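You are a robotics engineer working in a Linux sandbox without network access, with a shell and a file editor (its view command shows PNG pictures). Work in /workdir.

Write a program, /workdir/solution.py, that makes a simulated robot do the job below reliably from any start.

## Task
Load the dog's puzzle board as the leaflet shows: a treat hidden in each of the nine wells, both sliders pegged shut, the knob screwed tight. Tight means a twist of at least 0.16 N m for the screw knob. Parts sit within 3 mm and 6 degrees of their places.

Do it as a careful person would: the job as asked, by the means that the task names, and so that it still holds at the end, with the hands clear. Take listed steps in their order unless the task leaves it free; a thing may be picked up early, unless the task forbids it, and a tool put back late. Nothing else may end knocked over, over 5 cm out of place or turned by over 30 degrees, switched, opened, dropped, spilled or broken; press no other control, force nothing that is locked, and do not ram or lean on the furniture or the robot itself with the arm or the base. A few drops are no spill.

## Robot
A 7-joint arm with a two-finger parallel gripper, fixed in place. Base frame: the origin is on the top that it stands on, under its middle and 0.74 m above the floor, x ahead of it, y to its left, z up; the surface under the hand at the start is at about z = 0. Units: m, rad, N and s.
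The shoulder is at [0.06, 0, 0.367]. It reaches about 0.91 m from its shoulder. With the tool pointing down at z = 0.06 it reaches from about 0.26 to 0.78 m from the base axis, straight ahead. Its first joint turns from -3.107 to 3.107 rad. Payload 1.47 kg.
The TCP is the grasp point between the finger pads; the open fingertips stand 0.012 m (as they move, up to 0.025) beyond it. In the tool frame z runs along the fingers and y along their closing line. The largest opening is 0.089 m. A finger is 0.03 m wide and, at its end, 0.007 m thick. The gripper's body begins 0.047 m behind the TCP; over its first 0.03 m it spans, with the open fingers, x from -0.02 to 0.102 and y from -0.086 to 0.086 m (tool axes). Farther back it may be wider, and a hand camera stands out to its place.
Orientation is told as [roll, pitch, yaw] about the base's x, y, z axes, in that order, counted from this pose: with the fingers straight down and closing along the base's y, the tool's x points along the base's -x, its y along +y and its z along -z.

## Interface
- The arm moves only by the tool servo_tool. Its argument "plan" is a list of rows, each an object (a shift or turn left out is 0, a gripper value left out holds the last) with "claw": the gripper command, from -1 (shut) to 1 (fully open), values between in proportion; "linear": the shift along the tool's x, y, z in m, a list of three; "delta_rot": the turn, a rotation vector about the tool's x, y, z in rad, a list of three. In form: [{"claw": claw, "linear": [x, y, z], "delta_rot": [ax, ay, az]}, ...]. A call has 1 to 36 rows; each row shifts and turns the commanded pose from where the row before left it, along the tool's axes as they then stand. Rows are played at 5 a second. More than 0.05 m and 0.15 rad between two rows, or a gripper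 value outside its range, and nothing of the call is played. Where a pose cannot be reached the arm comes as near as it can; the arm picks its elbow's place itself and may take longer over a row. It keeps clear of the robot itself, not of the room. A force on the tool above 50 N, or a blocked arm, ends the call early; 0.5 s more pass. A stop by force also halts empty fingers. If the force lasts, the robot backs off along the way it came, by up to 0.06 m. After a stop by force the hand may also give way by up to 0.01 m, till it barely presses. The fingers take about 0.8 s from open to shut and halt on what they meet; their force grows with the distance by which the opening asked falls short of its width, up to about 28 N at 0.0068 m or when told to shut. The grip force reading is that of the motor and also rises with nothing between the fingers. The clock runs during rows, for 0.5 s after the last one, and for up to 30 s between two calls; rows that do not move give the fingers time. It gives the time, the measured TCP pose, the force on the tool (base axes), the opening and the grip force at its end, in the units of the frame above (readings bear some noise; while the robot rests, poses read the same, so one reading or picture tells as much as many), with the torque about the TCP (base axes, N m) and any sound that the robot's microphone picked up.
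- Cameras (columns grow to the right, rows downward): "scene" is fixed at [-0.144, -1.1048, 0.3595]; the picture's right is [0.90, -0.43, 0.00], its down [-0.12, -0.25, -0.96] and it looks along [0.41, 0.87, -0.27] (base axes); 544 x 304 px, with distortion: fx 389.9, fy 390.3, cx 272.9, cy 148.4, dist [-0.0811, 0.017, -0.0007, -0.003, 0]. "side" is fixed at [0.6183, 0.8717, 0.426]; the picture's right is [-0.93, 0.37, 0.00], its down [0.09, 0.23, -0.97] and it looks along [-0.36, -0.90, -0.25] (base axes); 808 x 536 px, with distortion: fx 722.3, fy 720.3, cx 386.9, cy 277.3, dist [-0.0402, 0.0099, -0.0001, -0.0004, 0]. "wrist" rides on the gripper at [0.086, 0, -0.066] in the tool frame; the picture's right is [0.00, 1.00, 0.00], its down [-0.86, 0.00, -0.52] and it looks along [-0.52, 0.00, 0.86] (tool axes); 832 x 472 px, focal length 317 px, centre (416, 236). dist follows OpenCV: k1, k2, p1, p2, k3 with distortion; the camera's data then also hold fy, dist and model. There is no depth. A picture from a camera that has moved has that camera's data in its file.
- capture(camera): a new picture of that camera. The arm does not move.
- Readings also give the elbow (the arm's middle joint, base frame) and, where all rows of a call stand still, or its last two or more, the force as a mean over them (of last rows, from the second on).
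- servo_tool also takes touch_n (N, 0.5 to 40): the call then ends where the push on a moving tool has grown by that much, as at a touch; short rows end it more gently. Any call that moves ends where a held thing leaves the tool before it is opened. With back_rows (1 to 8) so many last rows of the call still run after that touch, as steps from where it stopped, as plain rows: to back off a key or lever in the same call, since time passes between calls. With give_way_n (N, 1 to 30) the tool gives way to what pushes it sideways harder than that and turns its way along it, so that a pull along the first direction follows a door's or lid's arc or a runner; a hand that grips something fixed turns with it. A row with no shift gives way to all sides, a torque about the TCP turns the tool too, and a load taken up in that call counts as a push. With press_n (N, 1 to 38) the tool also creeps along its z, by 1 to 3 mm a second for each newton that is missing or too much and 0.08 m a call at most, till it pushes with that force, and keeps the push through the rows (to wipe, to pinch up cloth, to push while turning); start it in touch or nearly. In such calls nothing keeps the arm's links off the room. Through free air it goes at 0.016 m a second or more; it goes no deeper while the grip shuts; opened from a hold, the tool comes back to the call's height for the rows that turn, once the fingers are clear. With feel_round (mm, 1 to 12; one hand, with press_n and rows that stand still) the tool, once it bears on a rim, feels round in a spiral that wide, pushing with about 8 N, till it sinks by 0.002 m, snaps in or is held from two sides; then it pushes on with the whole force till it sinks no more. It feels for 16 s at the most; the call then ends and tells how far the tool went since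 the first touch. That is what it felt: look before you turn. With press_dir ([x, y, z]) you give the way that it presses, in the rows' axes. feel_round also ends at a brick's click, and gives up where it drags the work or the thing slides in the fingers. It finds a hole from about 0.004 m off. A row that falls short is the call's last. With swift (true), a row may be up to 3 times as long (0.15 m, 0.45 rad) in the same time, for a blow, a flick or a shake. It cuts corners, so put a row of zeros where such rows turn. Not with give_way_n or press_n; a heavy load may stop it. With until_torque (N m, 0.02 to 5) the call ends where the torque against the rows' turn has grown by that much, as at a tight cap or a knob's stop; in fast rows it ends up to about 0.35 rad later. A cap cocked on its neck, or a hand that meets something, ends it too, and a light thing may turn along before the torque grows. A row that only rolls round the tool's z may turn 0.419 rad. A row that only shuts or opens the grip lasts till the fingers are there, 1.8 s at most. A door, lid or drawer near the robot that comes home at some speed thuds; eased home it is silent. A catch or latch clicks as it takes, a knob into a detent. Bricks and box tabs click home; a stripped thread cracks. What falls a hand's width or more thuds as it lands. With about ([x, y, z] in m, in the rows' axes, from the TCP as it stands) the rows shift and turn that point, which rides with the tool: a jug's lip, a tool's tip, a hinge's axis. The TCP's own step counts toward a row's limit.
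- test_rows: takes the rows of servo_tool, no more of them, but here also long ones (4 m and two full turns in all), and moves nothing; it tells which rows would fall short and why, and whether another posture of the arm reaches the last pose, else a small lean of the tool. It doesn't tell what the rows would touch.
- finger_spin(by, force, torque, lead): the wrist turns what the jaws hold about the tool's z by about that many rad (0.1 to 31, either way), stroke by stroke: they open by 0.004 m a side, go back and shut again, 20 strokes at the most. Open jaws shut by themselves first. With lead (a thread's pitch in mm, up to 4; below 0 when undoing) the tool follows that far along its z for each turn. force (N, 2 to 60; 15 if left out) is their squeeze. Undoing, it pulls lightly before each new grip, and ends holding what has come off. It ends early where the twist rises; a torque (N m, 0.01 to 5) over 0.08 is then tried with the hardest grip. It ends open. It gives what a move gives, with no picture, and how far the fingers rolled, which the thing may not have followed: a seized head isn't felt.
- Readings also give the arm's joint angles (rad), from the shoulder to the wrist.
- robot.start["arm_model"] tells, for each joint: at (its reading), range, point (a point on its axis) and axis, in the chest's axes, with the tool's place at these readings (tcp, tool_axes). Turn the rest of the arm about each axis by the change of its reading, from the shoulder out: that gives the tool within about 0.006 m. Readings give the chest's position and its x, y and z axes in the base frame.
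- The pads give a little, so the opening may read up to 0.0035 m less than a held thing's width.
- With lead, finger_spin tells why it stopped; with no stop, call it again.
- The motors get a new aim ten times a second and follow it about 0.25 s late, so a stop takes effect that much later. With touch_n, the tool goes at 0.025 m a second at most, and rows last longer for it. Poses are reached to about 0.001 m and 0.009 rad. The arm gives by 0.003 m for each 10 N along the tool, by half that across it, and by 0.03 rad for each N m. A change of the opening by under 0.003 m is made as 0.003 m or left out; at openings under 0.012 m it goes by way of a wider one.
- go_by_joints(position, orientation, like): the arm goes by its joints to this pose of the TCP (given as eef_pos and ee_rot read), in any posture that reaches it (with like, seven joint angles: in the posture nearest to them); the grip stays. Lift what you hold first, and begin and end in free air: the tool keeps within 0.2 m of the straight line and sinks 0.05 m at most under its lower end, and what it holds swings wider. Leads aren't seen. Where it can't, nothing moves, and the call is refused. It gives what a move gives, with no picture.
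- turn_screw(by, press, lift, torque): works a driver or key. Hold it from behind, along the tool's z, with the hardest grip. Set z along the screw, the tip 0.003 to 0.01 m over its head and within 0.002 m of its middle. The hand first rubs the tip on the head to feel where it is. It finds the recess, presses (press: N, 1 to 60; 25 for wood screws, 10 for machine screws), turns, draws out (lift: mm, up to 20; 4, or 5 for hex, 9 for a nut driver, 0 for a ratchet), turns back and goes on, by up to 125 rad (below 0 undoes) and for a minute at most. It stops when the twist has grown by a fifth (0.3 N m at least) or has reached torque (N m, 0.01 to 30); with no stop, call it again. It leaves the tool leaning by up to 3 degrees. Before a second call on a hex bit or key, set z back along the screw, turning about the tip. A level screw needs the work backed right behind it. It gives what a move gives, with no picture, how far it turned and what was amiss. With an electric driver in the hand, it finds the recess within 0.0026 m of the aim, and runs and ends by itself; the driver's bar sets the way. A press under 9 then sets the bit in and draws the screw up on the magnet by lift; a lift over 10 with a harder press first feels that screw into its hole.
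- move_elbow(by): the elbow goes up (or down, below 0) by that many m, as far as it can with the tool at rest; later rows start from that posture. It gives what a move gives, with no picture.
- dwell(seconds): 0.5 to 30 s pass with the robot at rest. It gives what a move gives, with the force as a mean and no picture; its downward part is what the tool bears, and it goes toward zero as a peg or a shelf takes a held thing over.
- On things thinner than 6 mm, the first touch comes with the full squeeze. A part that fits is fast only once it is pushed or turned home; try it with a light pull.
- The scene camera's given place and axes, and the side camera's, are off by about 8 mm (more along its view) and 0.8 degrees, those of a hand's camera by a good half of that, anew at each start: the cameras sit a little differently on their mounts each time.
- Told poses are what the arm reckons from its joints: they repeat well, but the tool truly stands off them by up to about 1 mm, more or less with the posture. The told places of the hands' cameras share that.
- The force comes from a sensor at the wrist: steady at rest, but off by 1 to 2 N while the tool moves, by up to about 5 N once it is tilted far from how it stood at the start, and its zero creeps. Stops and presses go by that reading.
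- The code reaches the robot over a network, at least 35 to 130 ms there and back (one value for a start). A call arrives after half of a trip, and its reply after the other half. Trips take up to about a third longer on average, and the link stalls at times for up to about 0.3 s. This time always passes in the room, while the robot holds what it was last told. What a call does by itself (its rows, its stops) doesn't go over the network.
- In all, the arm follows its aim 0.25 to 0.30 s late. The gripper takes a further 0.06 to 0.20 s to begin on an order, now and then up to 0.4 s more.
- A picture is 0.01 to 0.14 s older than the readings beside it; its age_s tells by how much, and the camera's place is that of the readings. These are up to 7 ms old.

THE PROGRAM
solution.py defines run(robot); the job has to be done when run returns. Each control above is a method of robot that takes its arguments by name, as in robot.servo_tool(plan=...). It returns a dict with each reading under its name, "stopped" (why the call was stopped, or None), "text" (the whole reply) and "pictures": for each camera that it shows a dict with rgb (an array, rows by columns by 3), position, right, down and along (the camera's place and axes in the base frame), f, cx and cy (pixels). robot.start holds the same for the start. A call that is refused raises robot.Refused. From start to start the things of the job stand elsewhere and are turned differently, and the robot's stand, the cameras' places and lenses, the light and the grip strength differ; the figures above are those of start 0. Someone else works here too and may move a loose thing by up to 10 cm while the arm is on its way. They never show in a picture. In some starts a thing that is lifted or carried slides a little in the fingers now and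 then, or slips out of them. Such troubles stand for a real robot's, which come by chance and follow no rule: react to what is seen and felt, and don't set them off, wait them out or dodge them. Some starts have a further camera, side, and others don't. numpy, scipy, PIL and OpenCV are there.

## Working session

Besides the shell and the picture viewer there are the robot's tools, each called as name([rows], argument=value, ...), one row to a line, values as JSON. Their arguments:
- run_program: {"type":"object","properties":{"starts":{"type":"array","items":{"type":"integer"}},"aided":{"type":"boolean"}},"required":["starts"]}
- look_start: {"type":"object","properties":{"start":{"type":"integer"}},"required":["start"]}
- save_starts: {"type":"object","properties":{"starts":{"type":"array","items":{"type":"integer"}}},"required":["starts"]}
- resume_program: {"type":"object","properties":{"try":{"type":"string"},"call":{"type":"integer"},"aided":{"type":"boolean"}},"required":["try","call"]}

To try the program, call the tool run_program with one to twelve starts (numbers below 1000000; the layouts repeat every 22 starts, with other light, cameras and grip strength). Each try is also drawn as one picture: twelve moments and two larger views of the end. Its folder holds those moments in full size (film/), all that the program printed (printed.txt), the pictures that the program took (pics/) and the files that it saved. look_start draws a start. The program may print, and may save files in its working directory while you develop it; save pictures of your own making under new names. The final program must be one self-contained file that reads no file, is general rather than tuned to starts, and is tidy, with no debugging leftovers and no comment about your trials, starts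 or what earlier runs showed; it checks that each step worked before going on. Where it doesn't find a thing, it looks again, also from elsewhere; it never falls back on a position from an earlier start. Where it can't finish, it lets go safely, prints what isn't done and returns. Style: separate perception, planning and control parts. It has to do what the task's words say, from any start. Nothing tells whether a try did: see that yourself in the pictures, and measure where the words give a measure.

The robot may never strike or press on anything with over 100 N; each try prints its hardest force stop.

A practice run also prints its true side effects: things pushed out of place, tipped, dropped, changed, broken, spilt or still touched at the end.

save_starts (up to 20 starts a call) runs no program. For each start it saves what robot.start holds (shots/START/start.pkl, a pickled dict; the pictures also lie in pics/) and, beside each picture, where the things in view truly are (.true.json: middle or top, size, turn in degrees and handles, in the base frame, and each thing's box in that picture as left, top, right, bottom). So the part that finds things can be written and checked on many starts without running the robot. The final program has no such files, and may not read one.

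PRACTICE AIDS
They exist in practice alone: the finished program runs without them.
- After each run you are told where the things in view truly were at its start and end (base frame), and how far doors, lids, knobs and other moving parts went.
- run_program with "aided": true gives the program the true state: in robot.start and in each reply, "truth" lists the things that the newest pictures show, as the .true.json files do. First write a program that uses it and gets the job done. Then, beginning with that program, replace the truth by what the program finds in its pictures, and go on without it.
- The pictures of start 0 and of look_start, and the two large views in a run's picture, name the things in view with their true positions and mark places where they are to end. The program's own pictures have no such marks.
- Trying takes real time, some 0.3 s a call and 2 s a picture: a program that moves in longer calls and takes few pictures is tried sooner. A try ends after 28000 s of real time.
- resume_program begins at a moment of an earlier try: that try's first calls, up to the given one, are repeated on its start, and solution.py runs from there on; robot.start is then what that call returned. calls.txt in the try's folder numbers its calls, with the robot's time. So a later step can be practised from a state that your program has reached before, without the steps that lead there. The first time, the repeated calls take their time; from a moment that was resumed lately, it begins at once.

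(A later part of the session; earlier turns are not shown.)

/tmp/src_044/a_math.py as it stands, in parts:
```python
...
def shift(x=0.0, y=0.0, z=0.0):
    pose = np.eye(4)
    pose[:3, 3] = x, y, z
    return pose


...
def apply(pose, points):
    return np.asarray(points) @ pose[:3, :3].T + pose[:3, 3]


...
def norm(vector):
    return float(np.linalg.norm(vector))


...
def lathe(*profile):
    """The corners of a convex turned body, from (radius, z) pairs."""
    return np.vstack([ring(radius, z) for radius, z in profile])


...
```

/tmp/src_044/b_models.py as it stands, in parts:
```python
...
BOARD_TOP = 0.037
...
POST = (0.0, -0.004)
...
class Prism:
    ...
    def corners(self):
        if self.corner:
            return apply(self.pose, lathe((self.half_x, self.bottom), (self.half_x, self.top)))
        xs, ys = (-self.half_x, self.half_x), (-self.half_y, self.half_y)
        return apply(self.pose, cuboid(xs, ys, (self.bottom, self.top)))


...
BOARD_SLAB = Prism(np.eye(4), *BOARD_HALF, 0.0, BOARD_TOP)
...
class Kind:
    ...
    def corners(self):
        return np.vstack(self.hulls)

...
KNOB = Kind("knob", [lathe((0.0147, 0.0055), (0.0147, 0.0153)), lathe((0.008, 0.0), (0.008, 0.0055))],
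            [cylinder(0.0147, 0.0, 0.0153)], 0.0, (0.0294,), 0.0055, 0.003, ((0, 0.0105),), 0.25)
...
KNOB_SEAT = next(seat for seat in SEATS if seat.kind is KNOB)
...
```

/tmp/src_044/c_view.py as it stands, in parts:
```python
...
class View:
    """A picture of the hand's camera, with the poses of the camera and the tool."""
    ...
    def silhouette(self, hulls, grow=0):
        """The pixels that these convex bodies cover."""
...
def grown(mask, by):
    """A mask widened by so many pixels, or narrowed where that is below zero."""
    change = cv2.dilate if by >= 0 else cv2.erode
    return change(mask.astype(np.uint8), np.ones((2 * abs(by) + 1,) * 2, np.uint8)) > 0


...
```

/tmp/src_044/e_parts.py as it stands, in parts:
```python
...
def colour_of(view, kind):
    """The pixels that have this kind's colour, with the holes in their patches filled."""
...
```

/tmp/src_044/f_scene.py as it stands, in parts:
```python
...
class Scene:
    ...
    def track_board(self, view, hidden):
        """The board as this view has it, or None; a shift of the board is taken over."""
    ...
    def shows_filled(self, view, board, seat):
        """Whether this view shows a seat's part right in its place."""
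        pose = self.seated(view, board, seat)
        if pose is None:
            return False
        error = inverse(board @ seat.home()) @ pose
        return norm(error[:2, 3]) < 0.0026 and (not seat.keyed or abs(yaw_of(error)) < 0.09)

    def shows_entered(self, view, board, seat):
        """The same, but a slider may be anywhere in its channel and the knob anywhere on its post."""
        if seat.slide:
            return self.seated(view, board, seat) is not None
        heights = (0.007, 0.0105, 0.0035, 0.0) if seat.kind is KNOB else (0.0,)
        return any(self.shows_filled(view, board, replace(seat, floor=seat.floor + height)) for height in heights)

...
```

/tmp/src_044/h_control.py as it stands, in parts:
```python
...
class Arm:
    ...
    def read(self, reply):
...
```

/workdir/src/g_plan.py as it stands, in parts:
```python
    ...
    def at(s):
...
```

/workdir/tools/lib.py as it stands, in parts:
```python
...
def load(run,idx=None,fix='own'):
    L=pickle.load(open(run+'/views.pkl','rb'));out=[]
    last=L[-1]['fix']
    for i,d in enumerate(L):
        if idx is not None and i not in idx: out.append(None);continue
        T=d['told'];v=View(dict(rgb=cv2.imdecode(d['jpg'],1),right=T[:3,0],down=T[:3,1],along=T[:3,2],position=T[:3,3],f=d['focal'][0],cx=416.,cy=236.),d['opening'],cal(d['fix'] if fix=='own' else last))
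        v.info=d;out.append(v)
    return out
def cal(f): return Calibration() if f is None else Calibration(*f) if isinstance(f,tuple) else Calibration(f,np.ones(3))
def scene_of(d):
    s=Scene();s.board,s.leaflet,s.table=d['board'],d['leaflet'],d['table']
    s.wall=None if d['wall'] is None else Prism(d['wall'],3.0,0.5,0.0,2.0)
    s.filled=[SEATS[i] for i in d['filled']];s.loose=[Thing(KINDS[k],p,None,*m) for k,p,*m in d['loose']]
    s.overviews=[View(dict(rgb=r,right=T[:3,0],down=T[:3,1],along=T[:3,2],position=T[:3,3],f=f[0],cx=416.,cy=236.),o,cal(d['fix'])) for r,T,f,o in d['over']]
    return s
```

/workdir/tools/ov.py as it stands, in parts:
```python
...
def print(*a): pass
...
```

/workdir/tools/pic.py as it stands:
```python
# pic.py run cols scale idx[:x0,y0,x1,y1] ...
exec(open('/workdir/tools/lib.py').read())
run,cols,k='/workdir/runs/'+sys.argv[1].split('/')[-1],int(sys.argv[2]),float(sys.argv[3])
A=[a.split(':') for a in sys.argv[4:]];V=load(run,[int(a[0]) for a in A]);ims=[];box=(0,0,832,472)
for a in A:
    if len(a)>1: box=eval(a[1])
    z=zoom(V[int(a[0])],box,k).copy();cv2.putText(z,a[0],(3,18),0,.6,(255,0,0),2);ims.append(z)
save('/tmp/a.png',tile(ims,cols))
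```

```bash
cd /workdir && sed -n 1,210p src/b_models.py
```

```text
# =============================================================================
# Models: the robot's hand, the board and the parts
# =============================================================================

WORK_AREA = ((-0.35, 1.0), (-0.95, 0.95))
CAMERA_MOUNT = shift(0.0863, 0, -0.0665) @ turn(y=-0.5433) @ turn(z=np.pi / 2)
FULL_OPENING = 0.0889


def tip_reach(opening):
    """How far the fingertips stand beyond the TCP: the fingers swing on 55 mm links."""
    return float(np.sqrt(0.055 ** 2 - (0.0355 - (FULL_OPENING - opening) / 2) ** 2) - 0.030)


def finger_hulls(opening):
    """The fingers as the camera sees them, as convex bodies in the tool frame."""
    inner, tip, hulls = opening / 2, tip_reach(opening), []
    for s in (-1, 1):
        def slab(half_x, near, far, front, back):
            return cuboid((-half_x, half_x), (s * (inner + near), s * (inner + far)), (tip - front, tip - back))

        hulls += [slab(0.015, 0, 0.007, 0.0005, 0.045), slab(0.015, 0.005, 0.0105, 0.014, 0.055),
                  np.vstack([slab(0.02, 0.004, 0.018, 0.034, 0.065),
                             cuboid((-0.015, 0.015), (s * 0.02, s * (inner + 0.046)), (tip - 0.075,))])]
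    return hulls


BOARD_HALF = (0.160, 0.105)
BOARD_TOP = 0.037
WOOD_COLOUR, TABLE_COLOUR = np.array([1.22, 1.0, 0.735]), np.array([0.822, 1.0, 1.172])
MIDDLE_WELLS = ((-0.036, -0.004), (0.036, -0.004))
CUP_SEATS = ((-0.064, 0.066), (0.0, 0.066), (0.064, 0.066))
POCKETS = ((-0.045, -0.068), (0.045, -0.068))
CHANNELS = (-0.126, 0.126)
CHANNEL_ENDS = (-0.0569, 0.0529)
CHANNEL_FLOOR, POCKET_FLOOR, CUP_FLOOR = 0.027, 0.029, 0.026
RAIL_TOP = 0.0398
POST = (0.0, -0.004)
POST_TOP = 0.062
THREAD_LENGTH, THREAD_PITCH = 0.0075, 0.00125
WELL_RADIUS, SNUG_WELL_RADIUS = 0.0143, 0.0124

LEAFLET_HALF_WIDTH, LEAFLET_LENGTH, LEAFLET_LEAN = 0.210, 0.302, 0.52


@dataclass
class Prism:
    """An obstacle: a box along its pose's z axis, its upright edges rounded by corner."""
    pose: np.ndarray
    half_x: float
    half_y: float
    bottom: float
    top: float
    corner: float = 0.0

    def distance(self, points):
        local = (points - self.pose[:3, 3]) @ self.pose[:3, :3]
        dx = np.abs(local[..., 0]) - self.half_x + self.corner
        dy = np.abs(local[..., 1]) - self.half_y + self.corner
        side = np.hypot(np.maximum(dx, 0), np.maximum(dy, 0)) + np.minimum(np.maximum(dx, dy), 0) - self.corner
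        dz = np.maximum(self.bottom - local[..., 2], local[..., 2] - self.top)
        return np.hypot(np.maximum(side, 0), np.maximum(dz, 0)) + np.minimum(np.maximum(side, dz), 0)

    def at(self, pose):
        return Prism(pose @ self.pose, self.half_x, self.half_y, self.bottom, self.top, self.corner)

    def corners(self):
        if self.corner:
            return apply(self.pose, lathe((self.half_x, self.bottom), (self.half_x, self.top)))
        xs, ys = (-self.half_x, self.half_x), (-self.half_y, self.half_y)
        return apply(self.pose, cuboid(xs, ys, (self.bottom, self.top)))


def cylinder(radius, bottom, top, x=0.0, y=0.0):
    return Prism(shift(x, y), radius, radius, bottom, top, radius)


SHOULDER = np.array([0.06, 0.0, 0.367])
TABLE = Prism(np.eye(4), 3.0, 3.0, -1.0, 0.0)
ROBOT_PLATE = Prism(shift(-0.02, 0.045), 0.155, 0.176, 0.066, 0.099)
ROBOT_FOOT = cylinder(0.12, 0.0, 0.07)
ROBOT_COLUMN = cylinder(0.065, 0.10, 0.30, *SHOULDER[:2])
ROBOT_BODY = [ROBOT_PLATE, ROBOT_FOOT, ROBOT_COLUMN]
BOARD_SLAB = Prism(np.eye(4), *BOARD_HALF, 0.0, BOARD_TOP)
RAILS = [Prism(shift(x + side * 0.022, 0.032), 0.006, 0.026, BOARD_TOP, RAIL_TOP) for x in CHANNELS for side in (-1, 1)]
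BOARD_BODY = [BOARD_SLAB, cylinder(0.004, BOARD_TOP, POST_TOP, *POST)] + RAILS
LEAFLET_BODY = Prism(turn(x=-LEAFLET_LEAN) @ shift(y=0.04),
                     LEAFLET_HALF_WIDTH + 0.008, 0.046, -0.01, LEAFLET_LENGTH + 0.008)


@dataclass(eq=False)
class Kind:
    """A sort of part. Its frame has the origin under its middle as it stands upright."""
    name: str
    hulls: list
    bodies: list
    period: float  # the turn about z after which it looks the same; 0 for a round part
    widths: tuple  # what the jaws close on: one value if that is round, else along y and along x
    tips: float  # the height of the fingertips in a grip
    lowest_tip: float  # no corner of a leaning finger may go lower
    pinches: tuple  # where else it may be held, as (along the jaws' width, height)
    steady: float  # the tilt from which it surely drops back upright
    bore: float = 0.0
    base: tuple = ()  # for a part with a handle: the width of the rest, and where that may be held

    @property
    def corners(self):
        return np.vstack(self.hulls)

    @property
    def height(self):
        return self.corners[:, 2].max()

    def at(self, pose):
        return [apply(pose, hull) for hull in self.hulls]


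def upright_box(half_x, half_y, height):
    return Prism(np.eye(4), half_x, half_y, 0.0, height)


TREAT = Kind("treat", [bevelled_box(0.008, 0.008, 0.016, 0.0017)], [upright_box(0.008, 0.008, 0.016)],
             np.pi / 2, (0.016, 0.016), 0.0085, 0.002, ((0, 0.009), (0, 0.012), (0, 0.0135)), 0.3)
SLIDER = Kind("slider", [bevelled_box(0.0205, 0.0205, 0.0085, 0.0009),
                         lathe((0.008, 0.0085), (0.008, 0.030), (0.007, 0.031))],
              [upright_box(0.0205, 0.0205, 0.0085), cylinder(0.008, 0.0, 0.031)], np.pi / 2, (0.016,), 0.016, 0.0155,
              ((0, 0.021), (0, 0.026)), 0.7, base=(0.041, ((-0.013, 0.004), (0, 0.004), (0.013, 0.004))))
PEG = Kind("peg", [lathe((0.0068, 0.0), (0.0079, 0.0011), (0.0079, 0.049), (0.007, 0.050))],
           [cylinder(0.0079, 0.0, 0.050)], 0.0, (0.0158,), 0.036, 0.035, ((0, 0.025), (0, 0.034), (0, 0.043)), 0.03)
BAR = Kind("bar", [bevelled_box(0.055, 0.018, 0.012, 0.0012)], [upright_box(0.055, 0.018, 0.012)],
           np.pi, (0.036, None), 0.004, 0.0025, tuple((x, 0.007) for x in (0, -0.03, 0.03, -0.047, 0.047)), 0.5, 0.0047)
KNOB = Kind("knob", [lathe((0.0147, 0.0055), (0.0147, 0.0153)), lathe((0.008, 0.0), (0.008, 0.0055))],
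            [cylinder(0.0147, 0.0, 0.0153)], 0.0, (0.0294,), 0.0055, 0.003, ((0, 0.0105),), 0.25)
BLOCK = Kind("block", [bevelled_box(0.0305, 0.0175, 0.026, 0.0012)], [upright_box(0.0305, 0.0175, 0.026)],
             np.pi, (0.035, 0.061), 0.012, 0.0105, ((0, 0.006), (0, 0.013), (0, 0.020)), 0.5)
CUP = Kind("cup", [lathe((0.020, 0.0), (0.0219, 0.0019), (0.0219, 0.024), (0.019, 0.028)),
                   lathe((0.008, 0.028), (0.008, 0.048))],
           [cylinder(0.0219, 0.0, 0.028), cylinder(0.008, 0.0, 0.048)], 0.0, (0.016,), 0.032, 0.030,
           ((0, 0.039), (0, 0.044)), 0.55, base=(0.0438, ((0, 0.008), (0, 0.013), (0, 0.019))))
KINDS = (CUP, BLOCK, BAR, SLIDER, PEG, KNOB, TREAT)
TRAY_FLOOR = 0.004


@dataclass(eq=False)
class Thing:
    """A loose part, with the view that last showed it and the number of failed attempts to take it."""
    kind: Kind
    pose: np.ndarray
    seen_in: object = None
    misses: int = 0
    stray: bool = False  # it doesn't simply stand on the table, so one view can't place it
    sightings: int = 1
    failed: list = field(default_factory=list)  # the grips that didn't get it, as poses in its frame


@dataclass(eq=False)
class Seat:
    """A part's place, in the board's frame. It goes in at the height rim and comes to rest at floor."""
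    name: str
    kind: Kind
    x: float
    y: float
    rim: float
    floor: float
    keyed: bool = False  # the part has to be turned as the board is
    slide: float = 0.0  # how far along y from its place the part goes in
    snug: bool = False  # a well so narrow that a treat may jam in it if it is dropped

    def home(self):
        return shift(self.x, self.y, self.floor)

    def entry(self, z):
        return shift(self.x, self.y + self.slide, z)

    def turns(self):
        """The indices into HEADINGS by which the part may be turned in its place."""
        return range(0, len(HEADINGS), int(round(self.kind.period / HEADINGS[1])) if self.keyed else 1)


SEATS = (
    [Seat("treat under a slider", TREAT, x, 0.030, CHANNEL_FLOOR, 0.008) for x in CHANNELS]
    + [Seat("treat under the bar", TREAT, x, y, BOARD_TOP, 0.018) for x, y in MIDDLE_WELLS]
    + [Seat("treat under a block", TREAT, x, y, POCKET_FLOOR, 0.010) for x, y in POCKETS]
    + [Seat("treat under a cup", TREAT, x, y, CUP_FLOOR, 0.021, snug=True) for x, y in CUP_SEATS]
    + [Seat("slider", SLIDER, x, 0.0314, BOARD_TOP, CHANNEL_FLOOR, True, -0.057) for x in CHANNELS]
    + [Seat("peg", PEG, x, -0.003, CHANNEL_FLOOR, 0.011) for x in CHANNELS]
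    + [Seat("bar", BAR, *POST, POST_TOP, BOARD_TOP, True), Seat("knob", KNOB, *POST, POST_TOP, 0.049)]
    + [Seat("block", BLOCK, x, y, BOARD_TOP, POCKET_FLOOR, True) for x, y in POCKETS]
    + [Seat("cup", CUP, x, y, BOARD_TOP, CUP_FLOOR) for x, y in CUP_SEATS])
KNOB_SEAT = next(seat for seat in SEATS if seat.kind is KNOB)

RECESSES = ([cylinder(SNUG_WELL_RADIUS if s.snug else WELL_RADIUS, s.floor, 1, s.x, s.y)
             for s in SEATS if s.kind is TREAT]
            + [cylinder(0.0223, CUP_FLOOR, 1, x, y) for x, y in CUP_SEATS]
            + [Prism(shift(x, y), 0.0309, 0.0179, POCKET_FLOOR, 1) for x, y in POCKETS]
            + [Prism(shift(x, np.mean(CHANNEL_ENDS)), 0.0209, np.ptp(CHANNEL_ENDS) / 2, CHANNEL_FLOOR, 1)
               for x in CHANNELS])


@dataclass
class CarvedBoard:
    """The board's slab as an obstacle, with its recesses left free."""
    pose: np.ndarray
    top: float = BOARD_TOP

    def distance(self, points):
        local = apply(inverse(self.pose), points)
        return np.max([BOARD_SLAB.distance(local)] + [-recess.distance(local) for recess in RECESSES], axis=0)
```

```bash
cd /workdir && grep -n "knob" runs/044_start2011/log.txt | head -30; grep -n "seat knob" runs/044_start2013/log.txt | head; grep -n "seat knob" runs/044_start2031/log.txt | head; du -sh runs; df -h /workdir | tail -1
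```

```text
112:[302 p54] fill ('knob', 0.0)
115:[317 p56]    held knob 0.0 0.65 [-0.629 -0.14   0.478] [-0.068 -0.034  0.05 ]
120:[327 p57]    seat knob [ 0.35  1.    0.72 -1.28] [1.242 1.703]
121:[327 p57]    seat knob [0.24 1.   0.73 0.42] [1.182 0.22 ]
122:[327 p57]    seat knob [ 0.35  1.    0.74 -0.99] [-0.074  0.117]
123:[327 p57]    seat knob [ 0.43  1.    0.79 -0.33] [ 1.056 -2.834]
124:[331 p58]    seat knob [ 0.39  1.    0.75 -0.09] [-1.631  1.367]
125:[331 p58]    seat knob [0.36 1.   0.75 0.27] [ 2.903 -2.168]
126:[331 p58]    seat knob [0.38 1.   0.78 0.16] [-0.755 -0.733]
127:[331 p58]    seat knob [0.48 1.   0.82 1.95] [ 0.859 -1.695]
128:[335 p59]    seat knob [ 0.31  1.    0.67 -0.75] [ 1.056 -1.956]
129:[335 p59]    seat knob [0.29 1.   0.68 0.32] [3.692 1.723]
130:[335 p59]    seat knob [0.   1.   0.68 0.  ] [0. 0.]
131:[335 p59]    seat knob [ 0.23  1.    0.71 -0.36] [2.339 1.572]
132:[339 p60]    seat knob [0.   1.   0.72 0.  ] [0. 0.]
133:[339 p60]    seat knob [ 0.43  1.    0.69 -0.98] [-0.596 -5.026]
134:[339 p60]    seat knob [0.25 1.   0.68 2.89] [0.068 0.326]
135:[339 p60]    seat knob [ 0.25  1.    0.7  -0.65] [-0.319 -2.311]
136:[342 p61]    seat knob [ 1.    1.    0.59 -2.33] [ 0.932 -0.748]
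137:[342 p61]    seat knob [0.54 1.   0.55 1.07] [-4.471  1.956]
138:[342 p61]    seat knob [0.48 1.   0.62 3.1 ] [ 4.703 -2.072]
139:[342 p61]    seat knob [0.   1.   0.37 0.  ] [0. 0.]
140:[342 p61] Setback: the knob isn't in its place.
141:[342 p61] fill ('knob', 0.0)
142:[345 p62]    seat knob [ 0.38  1.    0.71 -0.17] [3.465 1.074]
143:[345 p62]    seat knob [ 0.44  1.    0.72 -0.51] [ 3.245 -2.209]
144:[345 p62]    seat knob [0.44 1.   0.75 0.  ] [2.493 0.582]
145:[345 p62]    seat knob [0.33 1.   0.76 0.39] [ 1.847 -0.296]
146:[355 p65]    stray knob [0.466 0.137 0.067] tilt 38 [0.39 0.61]
147:[359 p66]    seat knob [ 0.34  1.    0.71 -0.87] [ 3.099 -0.844]
146:[441 p82]    seat knob [0.28 1.   0.69 0.57] [ 2.341 -0.271]
147:[441 p82]    seat knob [0.46 1.   0.69 0.36] [-4.945  0.17 ]
148:[441 p82]    seat knob [ 0.41  1.    0.72 -3.89] [-0.1   -0.061]
149:[441 p82]    seat knob [0.49 1.   0.76 0.31] [-2.717 -0.104]
150:[447 p83]    seat knob [ 0.42  1.    0.74 -2.45] [2.2   1.054]
151:[447 p83]    seat knob [ 0.33  1.    0.74 -0.66] [-2.449 -2.765]
152:[447 p83]    seat knob [ 0.39  1.    0.77 -0.85] [ 0.939 -0.321]
153:[447 p83]    seat knob [0.51 1.   0.8  1.54] [-0.437 -1.57 ]
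154:[456 p84]    seat knob [ 0.32  1.    0.74 -2.15] [-2.469 -0.303]
155:[456 p84]    seat knob [0.35 1.   0.74 0.53] [ 2.019 -3.149]
134:[345 p58]    seat knob [0.42 1.   0.68 0.28] [ 0.427 -2.551]
135:[345 p58]    seat knob [ 0.36  1.    0.7  -0.57] [-0.423  4.153]
136:[345 p58]    seat knob [0.48 1.   0.72 2.17] [ 0.381 -0.015]
137:[345 p58]    seat knob [ 0.58  1.    0.75 -0.54] [0.525 2.736]
138:[349 p59]    seat knob [ 0.43  1.    0.75 -0.97] [2.034 1.358]
139:[349 p59]    seat knob [0.39 1.   0.75 1.71] [-1.468  2.61 ]
140:[349 p59]    seat knob [ 0.43  1.    0.78 -3.7 ] [0.876 0.518]
141:[349 p59]    seat knob [0.45 1.   0.8  1.43] [-0.544  1.155]
142:[352 p60]    seat knob [0.55 1.   0.68 2.3 ] [-0.676  0.634]
143:[352 p60]    seat knob [ 0.31  1.    0.64 -0.29] [0.993 2.616]
11G	runs
/dev/vda        252G   13G   69G  16% /
```

```bash
cd /workdir && cat > /tmp/kn_collect.py <<'EOF'
exec(open('/workdir/tools/lib.py').read())
import os
out=[]
for run in sorted(glob.glob('runs/0[34]*_start*')):
    if not os.path.exists(run+'/views.pkl'): continue
    try: L=pickle.load(open(run+'/views.pkl','rb'))
    except Exception as e: print(run,e); continue
    pos=[i for i,d in enumerate(L) if d.get('state') and 14 in d['state']['filled'] and not d['state']['load']]
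    neg=[i for i,d in enumerate(L) if d.get('state') and 13 in d['state']['filled'] and 14 not in d['state']['filled'] and not d['state']['load']]
    pick=pos[:3]+pos[-1:]
    if run.split('/')[1] in('044_start2011','044_start2013','044_start2031'): pick=pos[:8]
    for i in sorted(set(pick))+neg[:1]:
        d=dict(L[i]);d['state']=dict(d['state'],over=[]);d['run']=run.split('/')[1];d['i']=i;d['pos']=i in pos
        out.append(d)
pickle.dump(out,open('/tmp/knobviews.pkl','wb'))
print(len(out),sum(d['pos'] for d in out))
print(out[-1]['truth'])
EOF
time python3 /tmp/kn_collect.py; ls -la /tmp/knobviews.pkl
```

```text
103 83
[{'name': 'puzzle board', 'centre': [0.349, -0.311, 0.031], 'size': [0.32, 0.21, 0.062], 'yaw': -4.0, 'tilt': 0, 'foot_top_z': [0.0, 0.062]}, {'name': 'liver treat', 'centre': [0.39, -0.382, 0.018], 'size': [0.016, 0.016, 0.016], 'yaw': 41.0, 'tilt': 0, 'foot_top_z': [0.01, 0.026]}, {'name': 'liver treat', 'centre': [0.226, -0.271, 0.016], 'size': [0.016, 0.016, 0.016], 'yaw': 26.0, 'tilt': 0, 'foot_top_z': [0.008, 0.024]}, {'name': 'liver treat', 'centre': [0.313, -0.312, 0.026], 'size': [0.016, 0.016, 0.016], 'yaw': 41.0, 'tilt': 0, 'foot_top_z': [0.018, 0.034]}, {'name': 'liver treat', 'centre': [0.385, -0.317, 0.026], 'size': [0.016, 0.016, 0.016], 'yaw': 42.0, 'tilt': 0, 'foot_top_z': [0.018, 0.034]}, {'name': 'liver treat', 'centre': [0.3, -0.375, 0.018], 'size': [0.016, 0.016, 0.016], 'yaw': 23.0, 'tilt': 0, 'foot_top_z': [0.01, 0.026]}, {'name': 'liver treat', 'centre': [0.477, -0.288, 0.016], 'size': [0.016, 0.016, 0.016], 'yaw': 57.0, 'tilt': 0, 'foot_top_z': [0.008, 0.024]}, {'name': 'liver treat', 'centre': [0.291, -0.239, 0.029], 'size': [0.016, 0.016, 0.016], 'yaw': 26.0, 'tilt': 0, 'foot_top_z': [0.021, 0.037]}, {'name': 'liver treat',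 'centre': [0.418, -0.248, 0.029], 'size': [0.016, 0.016, 0.016], 'yaw': 56.0, 'tilt': 0, 'foot_top_z': [0.021, 0.037]}, {'name': 'liver treat', 'centre': [0.354, -0.244, 0.029], 'size': [0.016, 0.016, 0.016], 'yaw': 56.0, 'tilt': 0, 'foot_top_z': [0.021, 0.037]}, {'name': 'cover cup', 'centre': [0.575, -0.1, 0.024], 'size': [0.044, 0.044, 0.048], 'yaw': 83.0, 'tilt': 0, 'foot_top_z': [0.0, 0.048]}, {'name': 'cover cup', 'centre': [0.644, -0.063, 0.024], 'size': [0.044, 0.044, 0.048], 'yaw': 104.0, 'tilt': 0, 'foot_top_z': [0.0, 0.048]}, {'name': 'cover cup', 'centre': [0.724, -0.117, 0.024], 'size': [0.044, 0.044, 0.048], 'yaw': 121.0, 'tilt': 0, 'foot_top_z': [0.0, 0.048]}, {'name': 'bone block', 'centre': [0.605, -0.269, 0.013], 'size': [0.061, 0.035, 0.026], 'yaw': 0.0, 'tilt': 0, 'foot_top_z': [0.0, 0.026]}, {'name': 'bone block', 'centre': [0.69, -0.282, 0.013], 'size': [0.061, 0.035, 0.026], 'yaw': -7.0, 'tilt': 0, 'foot_top_z': [0.0, 0.026]}, {'name': 'slider lid', 'centre': [0.478, -0.288, 0.043], 'size': [0.041, 0.041, 0.031], 'yaw': -94.0, 'tilt': 0, 'foot_top_z': [0.027, 0.058]}]
-rw-r--r-- 1 agent agent 56641293 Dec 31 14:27 /tmp/knobviews.pkl
real	0m4.963s
user	0m0.790s
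sys	0m1.288s
```

```bash
cd /workdir && python3 tools/pic.py 044_start2011 2 0.8 57 58 59 61
```

```text
(no output)
```

View /tmp/a.png

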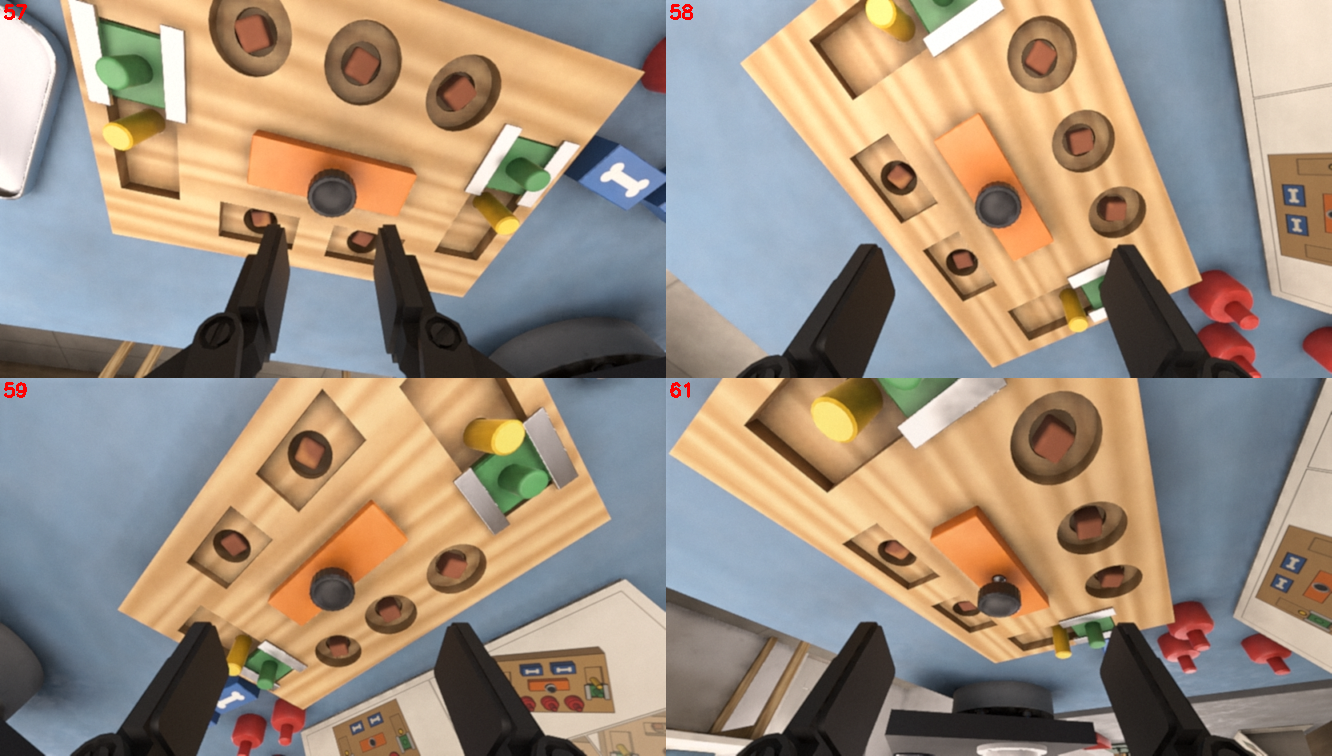

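```bash
cd /workdir && cat > /tmp/kn_test.py <<'EOF'
exec(open('/workdir/tools/lib.py').read())
import builtins
P=builtins.print
D=pickle.load(open('/tmp/knobviews.pkl','rb'))
def mk(d):
    T=d['told'];return View(dict(rgb=cv2.imdecode(d['jpg'],1),right=T[:3,0],down=T[:3,1],along=T[:3,2],position=T[:3,3],f=d['focal'][0],cx=416.,cy=236.),d['opening'],cal(d['fix']))
def print(*a): LOG.append(a)
ims=[]
for d in D:
    v=mk(d);s=scene_of(d['state'])
    board=s.track_board(v,np.zeros(v.shape,bool))
    if board is None: P(d['run'],d['i'],'no board');continue
    res=[]
    base=colour_of(v,KNOB)
    slab=v.silhouette([BOARD_SLAB.at(board).corners()])&~v.fingers
    near=v.silhouette([apply(board@shift(*POST),lathe((0.035,BOARD_TOP),(0.035,0.049)))])&~v.fingers
    for name,m in (('old',base),*[(k,base|grown(grown((v.val<k*np.percentile(v.val[near] if near.any() else v.val,75))&~v.fingers,-1),1)) for k in (0.45,0.55)]):
        v.masks[KNOB]=m;LOG=[]
        ok=s.shows_entered(v,board,KNOB_SEAT);LOG=[]
        for h in (0.007,0.0105,0.0035,0.0): s.shows_filled(v,board,replace(KNOB_SEAT,floor=KNOB_SEAT.floor+h))
        b=max(range(4),key=lambda i:LOG[i][2][0]+LOG[i][2][2]);l=LOG[b]
        res.append(f"{'Y' if ok else '-'} h{b} {l[2][0]:.2f} {l[2][2]:.2f} {norm(l[3]):.1f}")
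    P(d['run'][:3],d['run'][9:],d['i'],'POS' if d['pos'] else 'neg',' | '.join(res))
EOF
time python3 /tmp/kn_test.py
```

```text
034 1009 57 POS - h3 0.52 0.78 3.6 | Y h2 1.00 0.97 2.7 | Y h2 1.00 1.00 2.7
034 1009 58 POS Y h0 0.99 0.79 0.3 | Y h2 1.00 0.98 1.9 | Y h2 1.00 1.00 1.9
034 1009 59 POS Y h0 1.00 0.76 0.6 | Y h0 1.00 0.95 0.6 | Y h0 1.00 0.99 0.6
034 1009 77 POS - h3 1.00 0.70 0.4 | Y h3 1.00 0.94 0.5 | Y h3 1.00 0.98 0.5
034 1009 51 neg - h0 0.00 0.00 0.0 | - h0 0.00 0.02 0.0 | - h0 0.00 0.04 0.0
034 1031 54 POS Y h0 0.90 0.82 0.5 | Y h0 0.99 0.97 0.5 | Y h0 0.99 1.00 0.5
034 1031 55 POS Y h0 0.93 0.80 0.6 | Y h0 1.00 0.98 0.6 | Y h0 0.95 1.00 0.6
034 1031 56 POS Y h3 0.89 0.82 0.3 | Y h3 1.00 0.99 0.4 | Y h3 0.89 1.00 0.3
034 1031 73 POS Y h3 0.98 0.77 0.4 | Y h3 1.00 0.98 0.4 | Y h3 1.00 1.00 0.4
034 1031 51 neg - h0 0.00 0.03 0.0 | - h2 0.12 0.08 2.6 | - h1 0.16 0.10 2.5
034 1032 66 POS Y h0 0.96 0.82 0.5 | Y h0 1.00 0.97 0.5 | Y h0 1.00 1.00 0.5
034 1032 67 POS Y h0 1.00 0.78 0.5 | Y h0 0.99 0.98 0.6 | Y h0 0.99 1.00 0.6
034 1032 68 POS Y h0 0.97 0.77 0.5 | Y h0 0.97 0.97 0.4 | Y h0 0.97 0.99 0.4
034 1032 94 POS Y h3 0.98 0.78 0.4 | Y h3 1.00 1.00 0.4 | Y h2 1.00 1.00 1.9
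034 1032 63 neg - h0 0.00 0.00 0.0 | - h2 0.00 0.03 0.0 | - h3 0.00 0.07 0.0
034 1045 55 POS Y h0 0.99 0.80 0.5 | Y h0 0.97 0.98 0.4 | Y h0 1.00 1.00 0.4
034 1045 56 POS Y h0 0.99 0.79 0.6 | Y h0 0.98 0.98 0.6 | Y h0 1.00 1.00 0.6
034 1045 57 POS Y h2 0.94 0.78 0.4 | Y h2 0.98 0.97 0.3 | Y h2 0.92 0.99 0.4
034 1045 75 POS Y h2 0.98 0.80 1.1 | Y h3 0.98 0.97 0.4 | Y h3 1.00 1.00 0.4
034 1045 52 neg - h3 0.00 0.03 0.0 | - h2 0.00 0.05 0.0 | - h2 0.00 0.07 0.0
034 1079 53 POS Y h0 0.99 0.80 0.5 | Y h2 0.99 0.99 2.6 | Y h2 0.99 1.00 2.6
034 1079 54 POS Y h0 0.84 0.75 0.5 | Y h0 0.98 0.98 0.5 | Y h0 0.89 1.00 0.5
034 1079 55 POS Y h3 0.97 0.79 0.3 | Y h3 1.00 0.99 0.3 | Y h3 1.00 1.00 0.3
034 1079 76 POS Y h3 1.00 0.83 0.3 | Y h3 1.00 0.97 0.2 | Y h3 1.00 1.00 0.2
034 1079 50 neg - h2 0.00 0.03 0.0 | - h2 0.00 0.07 0.0 | - h2 0.00 0.11 0.0
034 173 75 POS Y h2 0.83 0.82 2.6 | Y h0 0.99 0.96 0.5 | Y h0 1.00 0.99 0.5
034 173 76 POS Y h0 0.75 0.78 0.5 | Y h0 0.99 0.96 0.6 | Y h0 0.84 0.99 0.5
034 173 77 POS Y h3 0.81 0.79 0.2 | Y h3 0.94 0.98 0.3 | Y h3 0.82 1.00 0.2
034 173 94 POS Y h3 0.96 0.73 0.3 | Y h3 1.00 0.95 0.3 | Y h2 1.00 0.97 2.0
034 173 67 neg - h0 0.00 0.04 0.0 | - h0 0.00 0.07 0.0 | - h0 0.13 0.08 0.8
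041 2000 54 POS Y h0 1.00 0.82 0.5 | Y h0 1.00 0.98 0.5 | Y h0 1.00 1.00 0.5
041 2000 55 POS Y h0 0.99 0.80 0.5 | Y h0 1.00 0.99 0.5 | Y h0 1.00 1.00 0.5
041 2000 56 POS Y h2 0.94 0.82 1.5 | Y h2 0.98 0.99 1.5 | Y h2 0.98 1.00 1.5
041 2000 76 POS Y h3 1.00 0.78 0.5 | Y h3 1.00 0.98 0.5 | Y h3 1.00 1.00 0.5
041 2000 51 neg - h2 0.00 0.06 0.0 | - h2 0.19 0.11 0.2 | - h2 0.16 0.13 0.3
041 2009 57 POS Y h0 1.00 0.78 0.5 | Y h2 1.00 0.99 2.6 | Y h0 1.00 1.00 0.5
041 2009 58 POS Y h0 0.99 0.80 0.5 | Y h0 0.99 0.98 0.5 | Y h0 0.99 1.00 0.5
041 2009 59 POS Y h3 0.94 0.79 0.3 | Y h3 0.95 0.97 0.3 | Y h3 0.95 1.00 0.3
041 2009 76 POS Y h3 0.98 0.76 0.4 | Y h3 1.00 0.95 0.4 | Y h3 1.00 0.99 0.4
041 2009 52 neg - h0 0.00 0.00 0.0 | - h3 0.00 0.05 0.0 | - h1 0.26 0.06 0.7
041 2010 55 POS Y h0 0.96 0.80 0.5 | Y h0 1.00 0.97 0.5 | Y h0 1.00 1.00 0.5
041 2010 56 POS Y h0 1.00 0.80 0.6 | Y h0 1.00 0.96 0.6 | Y h0 1.00 0.99 0.6
041 2010 57 POS Y h0 1.00 0.79 0.3 | Y h0 0.99 0.96 0.3 | Y h0 1.00 0.99 0.3
041 2010 80 POS Y h2 1.00 0.75 2.2 | Y h3 1.00 0.98 0.3 | Y h3 1.00 1.00 0.3
041 2010 52 neg - h0 0.00 0.00 0.0 | - h2 0.00 0.04 0.0 | - h1 0.26 0.05 2.7
044 2011 57 POS - h3 0.43 0.79 3.0 | Y h0 1.00 0.94 0.5 | Y h0 1.00 0.99 0.5
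044 2011 58 POS - h3 0.48 0.82 1.9 | Y h2 1.00 0.97 1.9 | Y h2 1.00 1.00 1.9
044 2011 59 POS - h0 0.31 0.67 2.2 | Y h2 1.00 0.99 2.9 | Y h2 1.00 1.00 2.9
044 2011 60 POS - h1 0.43 0.69 5.1 | Y h2 1.00 0.97 3.0 | Y h2 1.00 1.00 3.0
044 2011 61 POS - h0 1.00 0.59 1.2 | Y h0 0.98 0.95 1.3 | Y h0 0.96 0.99 1.3
044 2011 54 neg - h0 0.00 0.02 0.0 | - h0 0.00 0.04 0.0 | - h2 0.00 0.09 0.0
044 2012 55 POS Y h0 0.99 0.83 0.4 | Y h0 1.00 0.98 0.4 | Y h0 1.00 1.00 0.4
044 2012 56 POS Y h0 0.95 0.81 0.5 | Y h0 0.99 0.99 0.5 | Y h0 0.99 1.00 0.5
044 2012 57 POS Y h2 0.94 0.81 1.3 | Y h2 0.96 0.99 1.3 | Y h2 0.98 1.00 1.3
044 2012 74 POS Y h3 1.00 0.79 0.5 | Y h3 1.00 0.99 0.5 | Y h3 1.00 1.00 0.5
044 2012 52 neg - h0 0.00 0.04 0.0 | - h2 0.00 0.08 0.0 | - h0 0.23 0.11 2.2
044 2013 82 POS - h3 0.49 0.76 2.7 | Y h2 1.00 0.97 2.3 | Y h2 1.00 1.00 2.3
044 2013 83 POS - h3 0.51 0.80 1.6 | Y h2 0.99 0.95 1.8 | Y h2 0.99 0.99 1.8
044 2013 84 POS - h3 0.41 0.79 1.1 | Y h2 0.99 0.93 1.9 | Y h2 1.00 0.99 1.8
044 2013 85 POS - h1 0.43 0.66 4.3 | Y h2 1.00 0.97 2.9 | Y h2 1.00 1.00 2.9
044 2013 86 POS - h0 1.00 0.61 1.4 | Y h0 0.92 0.96 1.4 | Y h0 0.92 0.98 1.5
044 2013 74 neg - h0 0.00 0.00 0.0 | - h0 0.00 0.00 0.0 | - h0 0.00 0.01 0.0
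044 2014 56 POS Y h0 0.99 0.78 0.4 | Y h2 1.00 0.99 2.6 | Y h2 1.00 1.00 2.6
044 2014 57 POS Y h0 1.00 0.79 0.6 | Y h0 1.00 0.97 0.6 | Y h0 1.00 0.99 0.6
044 2014 58 POS Y h3 0.97 0.81 0.4 | Y h3 1.00 0.97 0.4 | Y h3 1.00 1.00 0.4
044 2014 75 POS Y h3 1.00 0.77 0.3 | Y h3 1.00 0.96 0.3 | Y h3 1.00 0.99 0.3
044 2014 53 neg - h0 0.00 0.00 0.0 | - h2 0.00 0.03 0.0 | - h2 0.00 0.04 0.0
044 2015 60 POS Y h0 0.99 0.81 0.4 | Y h0 1.00 0.98 0.4 | Y h0 1.00 1.00 0.4
044 2015 61 POS Y h0 1.00 0.81 0.6 | Y h0 0.99 0.98 0.5 | Y h0 1.00 1.00 0.5
044 2015 62 POS Y h0 1.00 0.78 0.6 | Y h0 1.00 0.96 0.5 | Y h0 1.00 0.99 0.5
044 2015 80 POS Y h3 0.98 0.80 0.5 | Y h3 1.00 0.99 0.5 | Y h2 1.00 1.00 1.8
044 2015 52 neg - h0 0.00 0.00 0.0 | - h2 0.00 0.04 0.0 | - h2 0.13 0.06 1.4
044 2016 58 POS Y h2 0.99 0.84 2.6 | Y h0 0.97 0.98 0.5 | Y h0 0.97 1.00 0.5
044 2016 59 POS Y h0 0.91 0.81 0.5 | Y h0 0.99 0.98 0.5 | Y h0 0.90 1.00 0.5
044 2016 60 POS Y h3 0.96 0.82 0.3 | Y h3 0.99 0.97 0.4 | Y h3 0.94 0.99 0.4
044 2016 76 POS Y h3 0.88 0.85 0.2 | Y h3 1.00 0.97 0.2 | Y h3 1.00 1.00 0.2
044 2016 53 neg - h3 0.00 0.08 0.0 | - h2 0.21 0.12 0.4 | - h2 0.18 0.13 0.2
044 2017 54 POS Y h0 1.00 0.81 0.4 | Y h0 0.99 0.97 0.5 | Y h0 1.00 0.99 0.5
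044 2017 55 POS Y h0 1.00 0.79 0.6 | Y h0 1.00 0.97 0.6 | Y h0 1.00 0.99 0.6
044 2017 56 POS Y h3 0.94 0.82 0.4 | Y h3 0.99 0.98 0.4 | Y h3 0.97 1.00 0.3
044 2017 73 POS Y h3 1.00 0.79 0.4 | Y h3 1.00 0.96 0.4 | Y h3 1.00 0.99 0.4
044 2017 51 neg - h0 0.00 0.02 0.0 | - h0 0.27 0.07 0.3 | - h0 0.27 0.08 0.3
044 2019 55 POS Y h0 1.00 0.80 0.4 | Y h0 1.00 0.96 0.4 | Y h0 1.00 0.99 0.4
044 2019 56 POS Y h0 1.00 0.80 0.6 | Y h0 1.00 0.96 0.6 | Y h0 1.00 0.99 0.6
044 2019 57 POS Y h2 1.00 0.80 0.5 | Y h2 1.00 0.97 0.5 | Y h2 1.00 0.99 0.5
044 2019 74 POS Y h3 1.00 0.79 0.5 | Y h3 1.00 0.97 0.5 | Y h3 1.00 1.00 0.5
044 2019 52 neg - h0 0.00 0.00 0.0 | - h2 0.00 0.04 0.0 | - h0 0.23 0.04 2.8
044 2020 56 POS Y h2 0.97 0.82 2.6 | Y h0 1.00 0.97 0.4 | Y h0 1.00 0.99 0.4
044 2020 57 POS Y h0 1.00 0.79 0.6 | Y h0 1.00 0.96 0.6 | Y h0 0.99 0.99 0.6
044 2020 58 POS Y h3 0.99 0.80 0.3 | Y h3 1.00 0.98 0.3 | Y h3 0.99 1.00 0.3
044 2020 75 POS Y h3 1.00 0.74 0.4 | Y h3 1.00 0.97 0.4 | Y h3 1.00 1.00 0.4
044 2020 53 neg - h0 0.00 0.02 0.0 | - h0 0.00 0.06 0.0 | - h0 0.12 0.07 1.4
044 2021 56 POS Y h0 0.99 0.81 0.5 | Y h0 1.00 0.98 0.5 | Y h0 1.00 1.00 0.5
044 2021 57 POS Y h0 0.86 0.79 0.5 | Y h0 1.00 0.97 0.6 | Y h0 0.89 1.00 0.5
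044 2021 58 POS Y h3 0.86 0.81 0.3 | Y h3 1.00 0.98 0.3 | Y h3 0.86 1.00 0.3
044 2021 75 POS Y h2 1.00 0.74 2.0 | Y h3 1.00 0.96 0.5 | Y h3 1.00 0.99 0.5
044 2021 53 neg - h0 0.00 0.00 0.0 | - h0 0.00 0.04 0.0 | - h0 0.00 0.07 0.0
044 2031 58 POS - h3 0.58 0.75 2.8 | Y h0 0.99 0.97 0.5 | Y h0 1.00 0.99 0.5
044 2031 59 POS - h3 0.45 0.80 1.3 | Y h2 0.99 0.98 1.9 | Y h0 1.00 1.00 0.3
044 2031 60 POS - h3 0.59 0.69 3.5 | Y h2 0.97 0.95 3.0 | Y h2 1.00 1.00 3.0
044 2031 61 POS - h3 0.66 0.76 4.2 | Y h0 1.00 0.96 0.5 | Y h0 1.00 1.00 0.5
044 2031 62 POS - h1 0.87 0.59 3.8 | Y h2 1.00 1.00 6.1 | Y h2 1.00 1.00 6.1
044 2031 53 neg - h0 0.00 0.02 0.0 | - h0 0.00 0.03 0.0 | - h0 0.00 0.05 0.0
real	0m12.364s
user	0m12.475s
sys	0m0.148s
```

```bash
cd /workdir && sed -n 1,12p runs/044_start2013/log.txt; sed -n 88,146p runs/044_start2013/log.txt | cut -c1-170
```

```text
[0 p-1] survey
[34 p8] calibrated [0.838 1.507 0.23 ] [1.055 1.    1.047] [2.36  0.602 3.723 1.08  1.816 1.871]
[34 p8] Setback: the board didn't stay in one place.
[34 p8] survey
[63 p16] calibrated [0.851 1.521 0.092] [1.052 1.    1.045] [2.356 0.443 2.832 1.045 1.612 1.667]
[72 p18] loose [3, 2, 1, 2, 2, 1, 9]
[72 p18] fill ('treat under a slider', -0.126)
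[76 p19]   take [0.311 0.165 0.004] off 1.4 11 swivel/lean -0.56 -0.15 [0.681, 0.164, -0.119, 2.717, 0.257, 0.4, 0.312]
[76 p19] Setback: the treat lies otherwise than it seemed.
[76 p19] fill ('treat under a slider', -0.126)
[79 p20]   take [0.311 0.165 0.004] off 0.3 2 swivel/lean -0.76 -0.15 [0.681, 0.155, -0.112, 2.735, 0.316, 0.38, 0.454]
[82 p20]   gripped 0.0149 28.1 [-0.051 -0.39   0.204]
[297 p59]   aim [ 0.245 -0.174 -0.   ] -89.73 swivel 0.29 [0.483, -0.421, -1.08, 3.115, -0.92, 0.567, 0.323]
[301 p59]   down [ 0.777 -0.226  8.452] True [0.  0.1 0.1]
[302 p59]   down [ 0.577 -0.026 -0.848] False [0.4 0.2 0.5]
[303 p59]   slide 0.3 [-0.4  1.7 -0.2] False
[307 p59] trim ('slider', -0.126)
[308 p60]    seat slider [1.   0.77 0.98 0.16] [ 0.726 -0.077]
[308 p60] fill ('slider', 0.126)
[312 p61]   take [ 0.08  -0.318 -0.   ] off 0.6 1 swivel/lean -0.65 -0.15 [-1.408, 0.175, -0.117, 2.67, 0.265, 0.433, 0.391]
[315 p61]   gripped 0.0161 27.8 [-0.142  0.403 -0.431]
[319 p62]    held slider 0.0 0.74 [-0.274  0.206  0.377] [-0.002 -0.005  0.016]
[319 p62]   aim [ 0.246 -0.175  0.   ] -89.9 swivel 1.06 [-1.169, 0.182, 0.124, 2.628, -0.368, 0.431, -0.698]
[321 p62]   down [ 0.451 -0.402  8.034] True [0.  0.3 1. ]
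[322 p62]   down [ 0.451 -0.302  7.734] True [0.2 0.1 0.2]
[324 p63]    held slider 0.0 0.71 [-0.045  0.024  0.132] [ 0.05   0.01  -0.305]
[328 p63]   down [-0.319 -0.262 -0.687] False [0.1 0.  0.8]
[329 p63]   slide -0.3 [0.4 0.6 0.3] False
[332 p63] trim ('slider', 0.126)
[333 p64]    seat slider [0.62 0.75 0.95 4.68] [-0.191 -0.469]
[333 p64] fill ('peg', -0.126)
[336 p65]   take [ 0.212 -0.495 -0.   ] off 1.5 0 swivel/lean 0.08 -0.15 [-1.002, 0.62, -0.298, 1.866, 0.222, 0.841, -0.229]
[339 p65]   gripped 0.0161 28.2 [-0.552 -0.927 -0.029]
[343 p66]    held peg 0.0 0.58 [-0.436 -0.165  0.144] [ 0.043 -0.01   0.121]
[343 p66]   aim [ 0.246 -0.174  0.   ] -89.88 swivel -0.26 [-0.297, -0.305, 0.021, 3.087, 0.087, 0.511, 0.162]
[346 p66]   down [ 0.18   0.416 14.332] True [0.4 0.2 0.2]
[347 p66]   down [ 0.28   0.716 -0.268] False [ 0.  -0.3  0.3]
[350 p67]    seat peg [0.82 1.   0.87 3.2 ] [-0.071  0.327]
[350 p67] fill ('peg', 0.126)
[353 p68]   take [ 0.113 -0.609 -0.   ] off 0.5 0 swivel/lean 0.07 -0.0 [-1.218, 0.792, -0.325, 1.593, 0.318, 0.81, -0.264]
[356 p68]   gripped 0.0161 27.4 [-0.396  0.041  0.452]
[362 p69]    held peg 0.0 0.9 [-0.517 -0.263  0.291] [ 0.133 -0.014  0.013]
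[362 p69]   aim [ 0.246 -0.174 -0.   ] -89.91 swivel 0.76 [-1.014, 0.098, -0.005, 2.681, -0.01, 0.367, -0.747]
[366 p69]   down [ 0.322 -0.662 15.054] True [0.3 0.3 0.7]
[367 p69]   down [ 0.322 -0.462 14.854] True [ 0.2 -0.1  0.4]
[369 p70]    held peg 0.0 0.94 [0.006 0.243 0.157] [ 0.026 -0.009 -0.272]
[371 p70]   down [ 0.329 -0.454 -0.587] False [0.  0.1 0.4]
[374 p71]    seat peg [ 0.82  1.    0.81 -1.59] [-0.125  0.507]
[374 p71] fill ('bar', 0.0)
[378 p72]   take [ 0.458  0.078 -0.   ] off 2.0 0 swivel/lean 1.83 0.15 [0.23, 0.377, -0.07, 2.416, 0.431, 0.426, -2.241]
[381 p72]   gripped 0.036 27.7 [0.404 0.163 0.207]
[387 p73]    held bar 0.0 0.92 [-0.734  0.188  0.37 ] [ 0.016 -0.17  -0.104]
[387 p73]   aim [ 0.248 -0.176 -0.001] -89.9 swivel 2.34 [-0.611, -0.07, -0.202, 2.909, 0.22, 0.422, -2.59]
[389 p73]   down [ 0.307 -0.932  0.12 ] False [-0.1  0.1  1.2]
[392 p74]    seat bar [ 0.64  1.    0.43 -0.38] [0.643 0.744]
[400 p75]    seat bar [ 0.69  1.    0.55 -0.3 ] [-0.402  0.661]
[407 p76]    seat bar [ 0.72  1.    0.39 -0.49] [0.932 0.696]
[413 p77]    seat bar [ 0.83  1.    0.69 -0.31] [0.73  0.879]
[416 p78]    seat bar [ 0.79  1.    0.38 -0.43] [0.721 0.893]
[416 p78] Setback: the bar isn't in its place.
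[416 p78] fill ('bar', 0.0)
[419 p79]    seat bar [ 0.76  1.    0.84 -0.33] [0.281 0.721]
[419 p79] fill ('knob', 0.0)
[422 p80]   take [ 0.373 -0.616 -0.   ] off 1.3 0 swivel/lean -0.03 0.0 [-0.944, 1.143, -0.284, 1.031, 0.311, 1.004, -0.106]
[425 p80]   gripped 0.0293 27.8 [-0.108 -0.185  0.62 ]
[429 p81]    held knob 0.0 0.95 [-0.198  0.264  0.676] [-0.107 -0.058 -0.096]
[429 p81]   aim [ 0.246 -0.175 -0.   ] -89.92 swivel 0.76 [-0.611, -0.143, -0.18, 3.014, -0.096, 0.272, -0.693]
[433 p81]   down [-0.853  0.287  0.179] True [-0.7 -0.1  0.9]
[435 p81]   thread [0.  0.  0.1] stopped in row 3: the force on the tool changed by as much as was aske
[437 p81]   thread [-0.9  0.  -0.4] stopped in row 6: the force on the tool changed by as much as was aske
[441 p82]    seat knob [0.28 1.   0.69 0.57] [ 2.341 -0.271]
```

```bash
cd /workdir && python3 tools/pic.py 044_start2013 2 0.8 74 75 64 3 && cp /tmp/a.png /tmp/b.png
```

```text
(no output)
```

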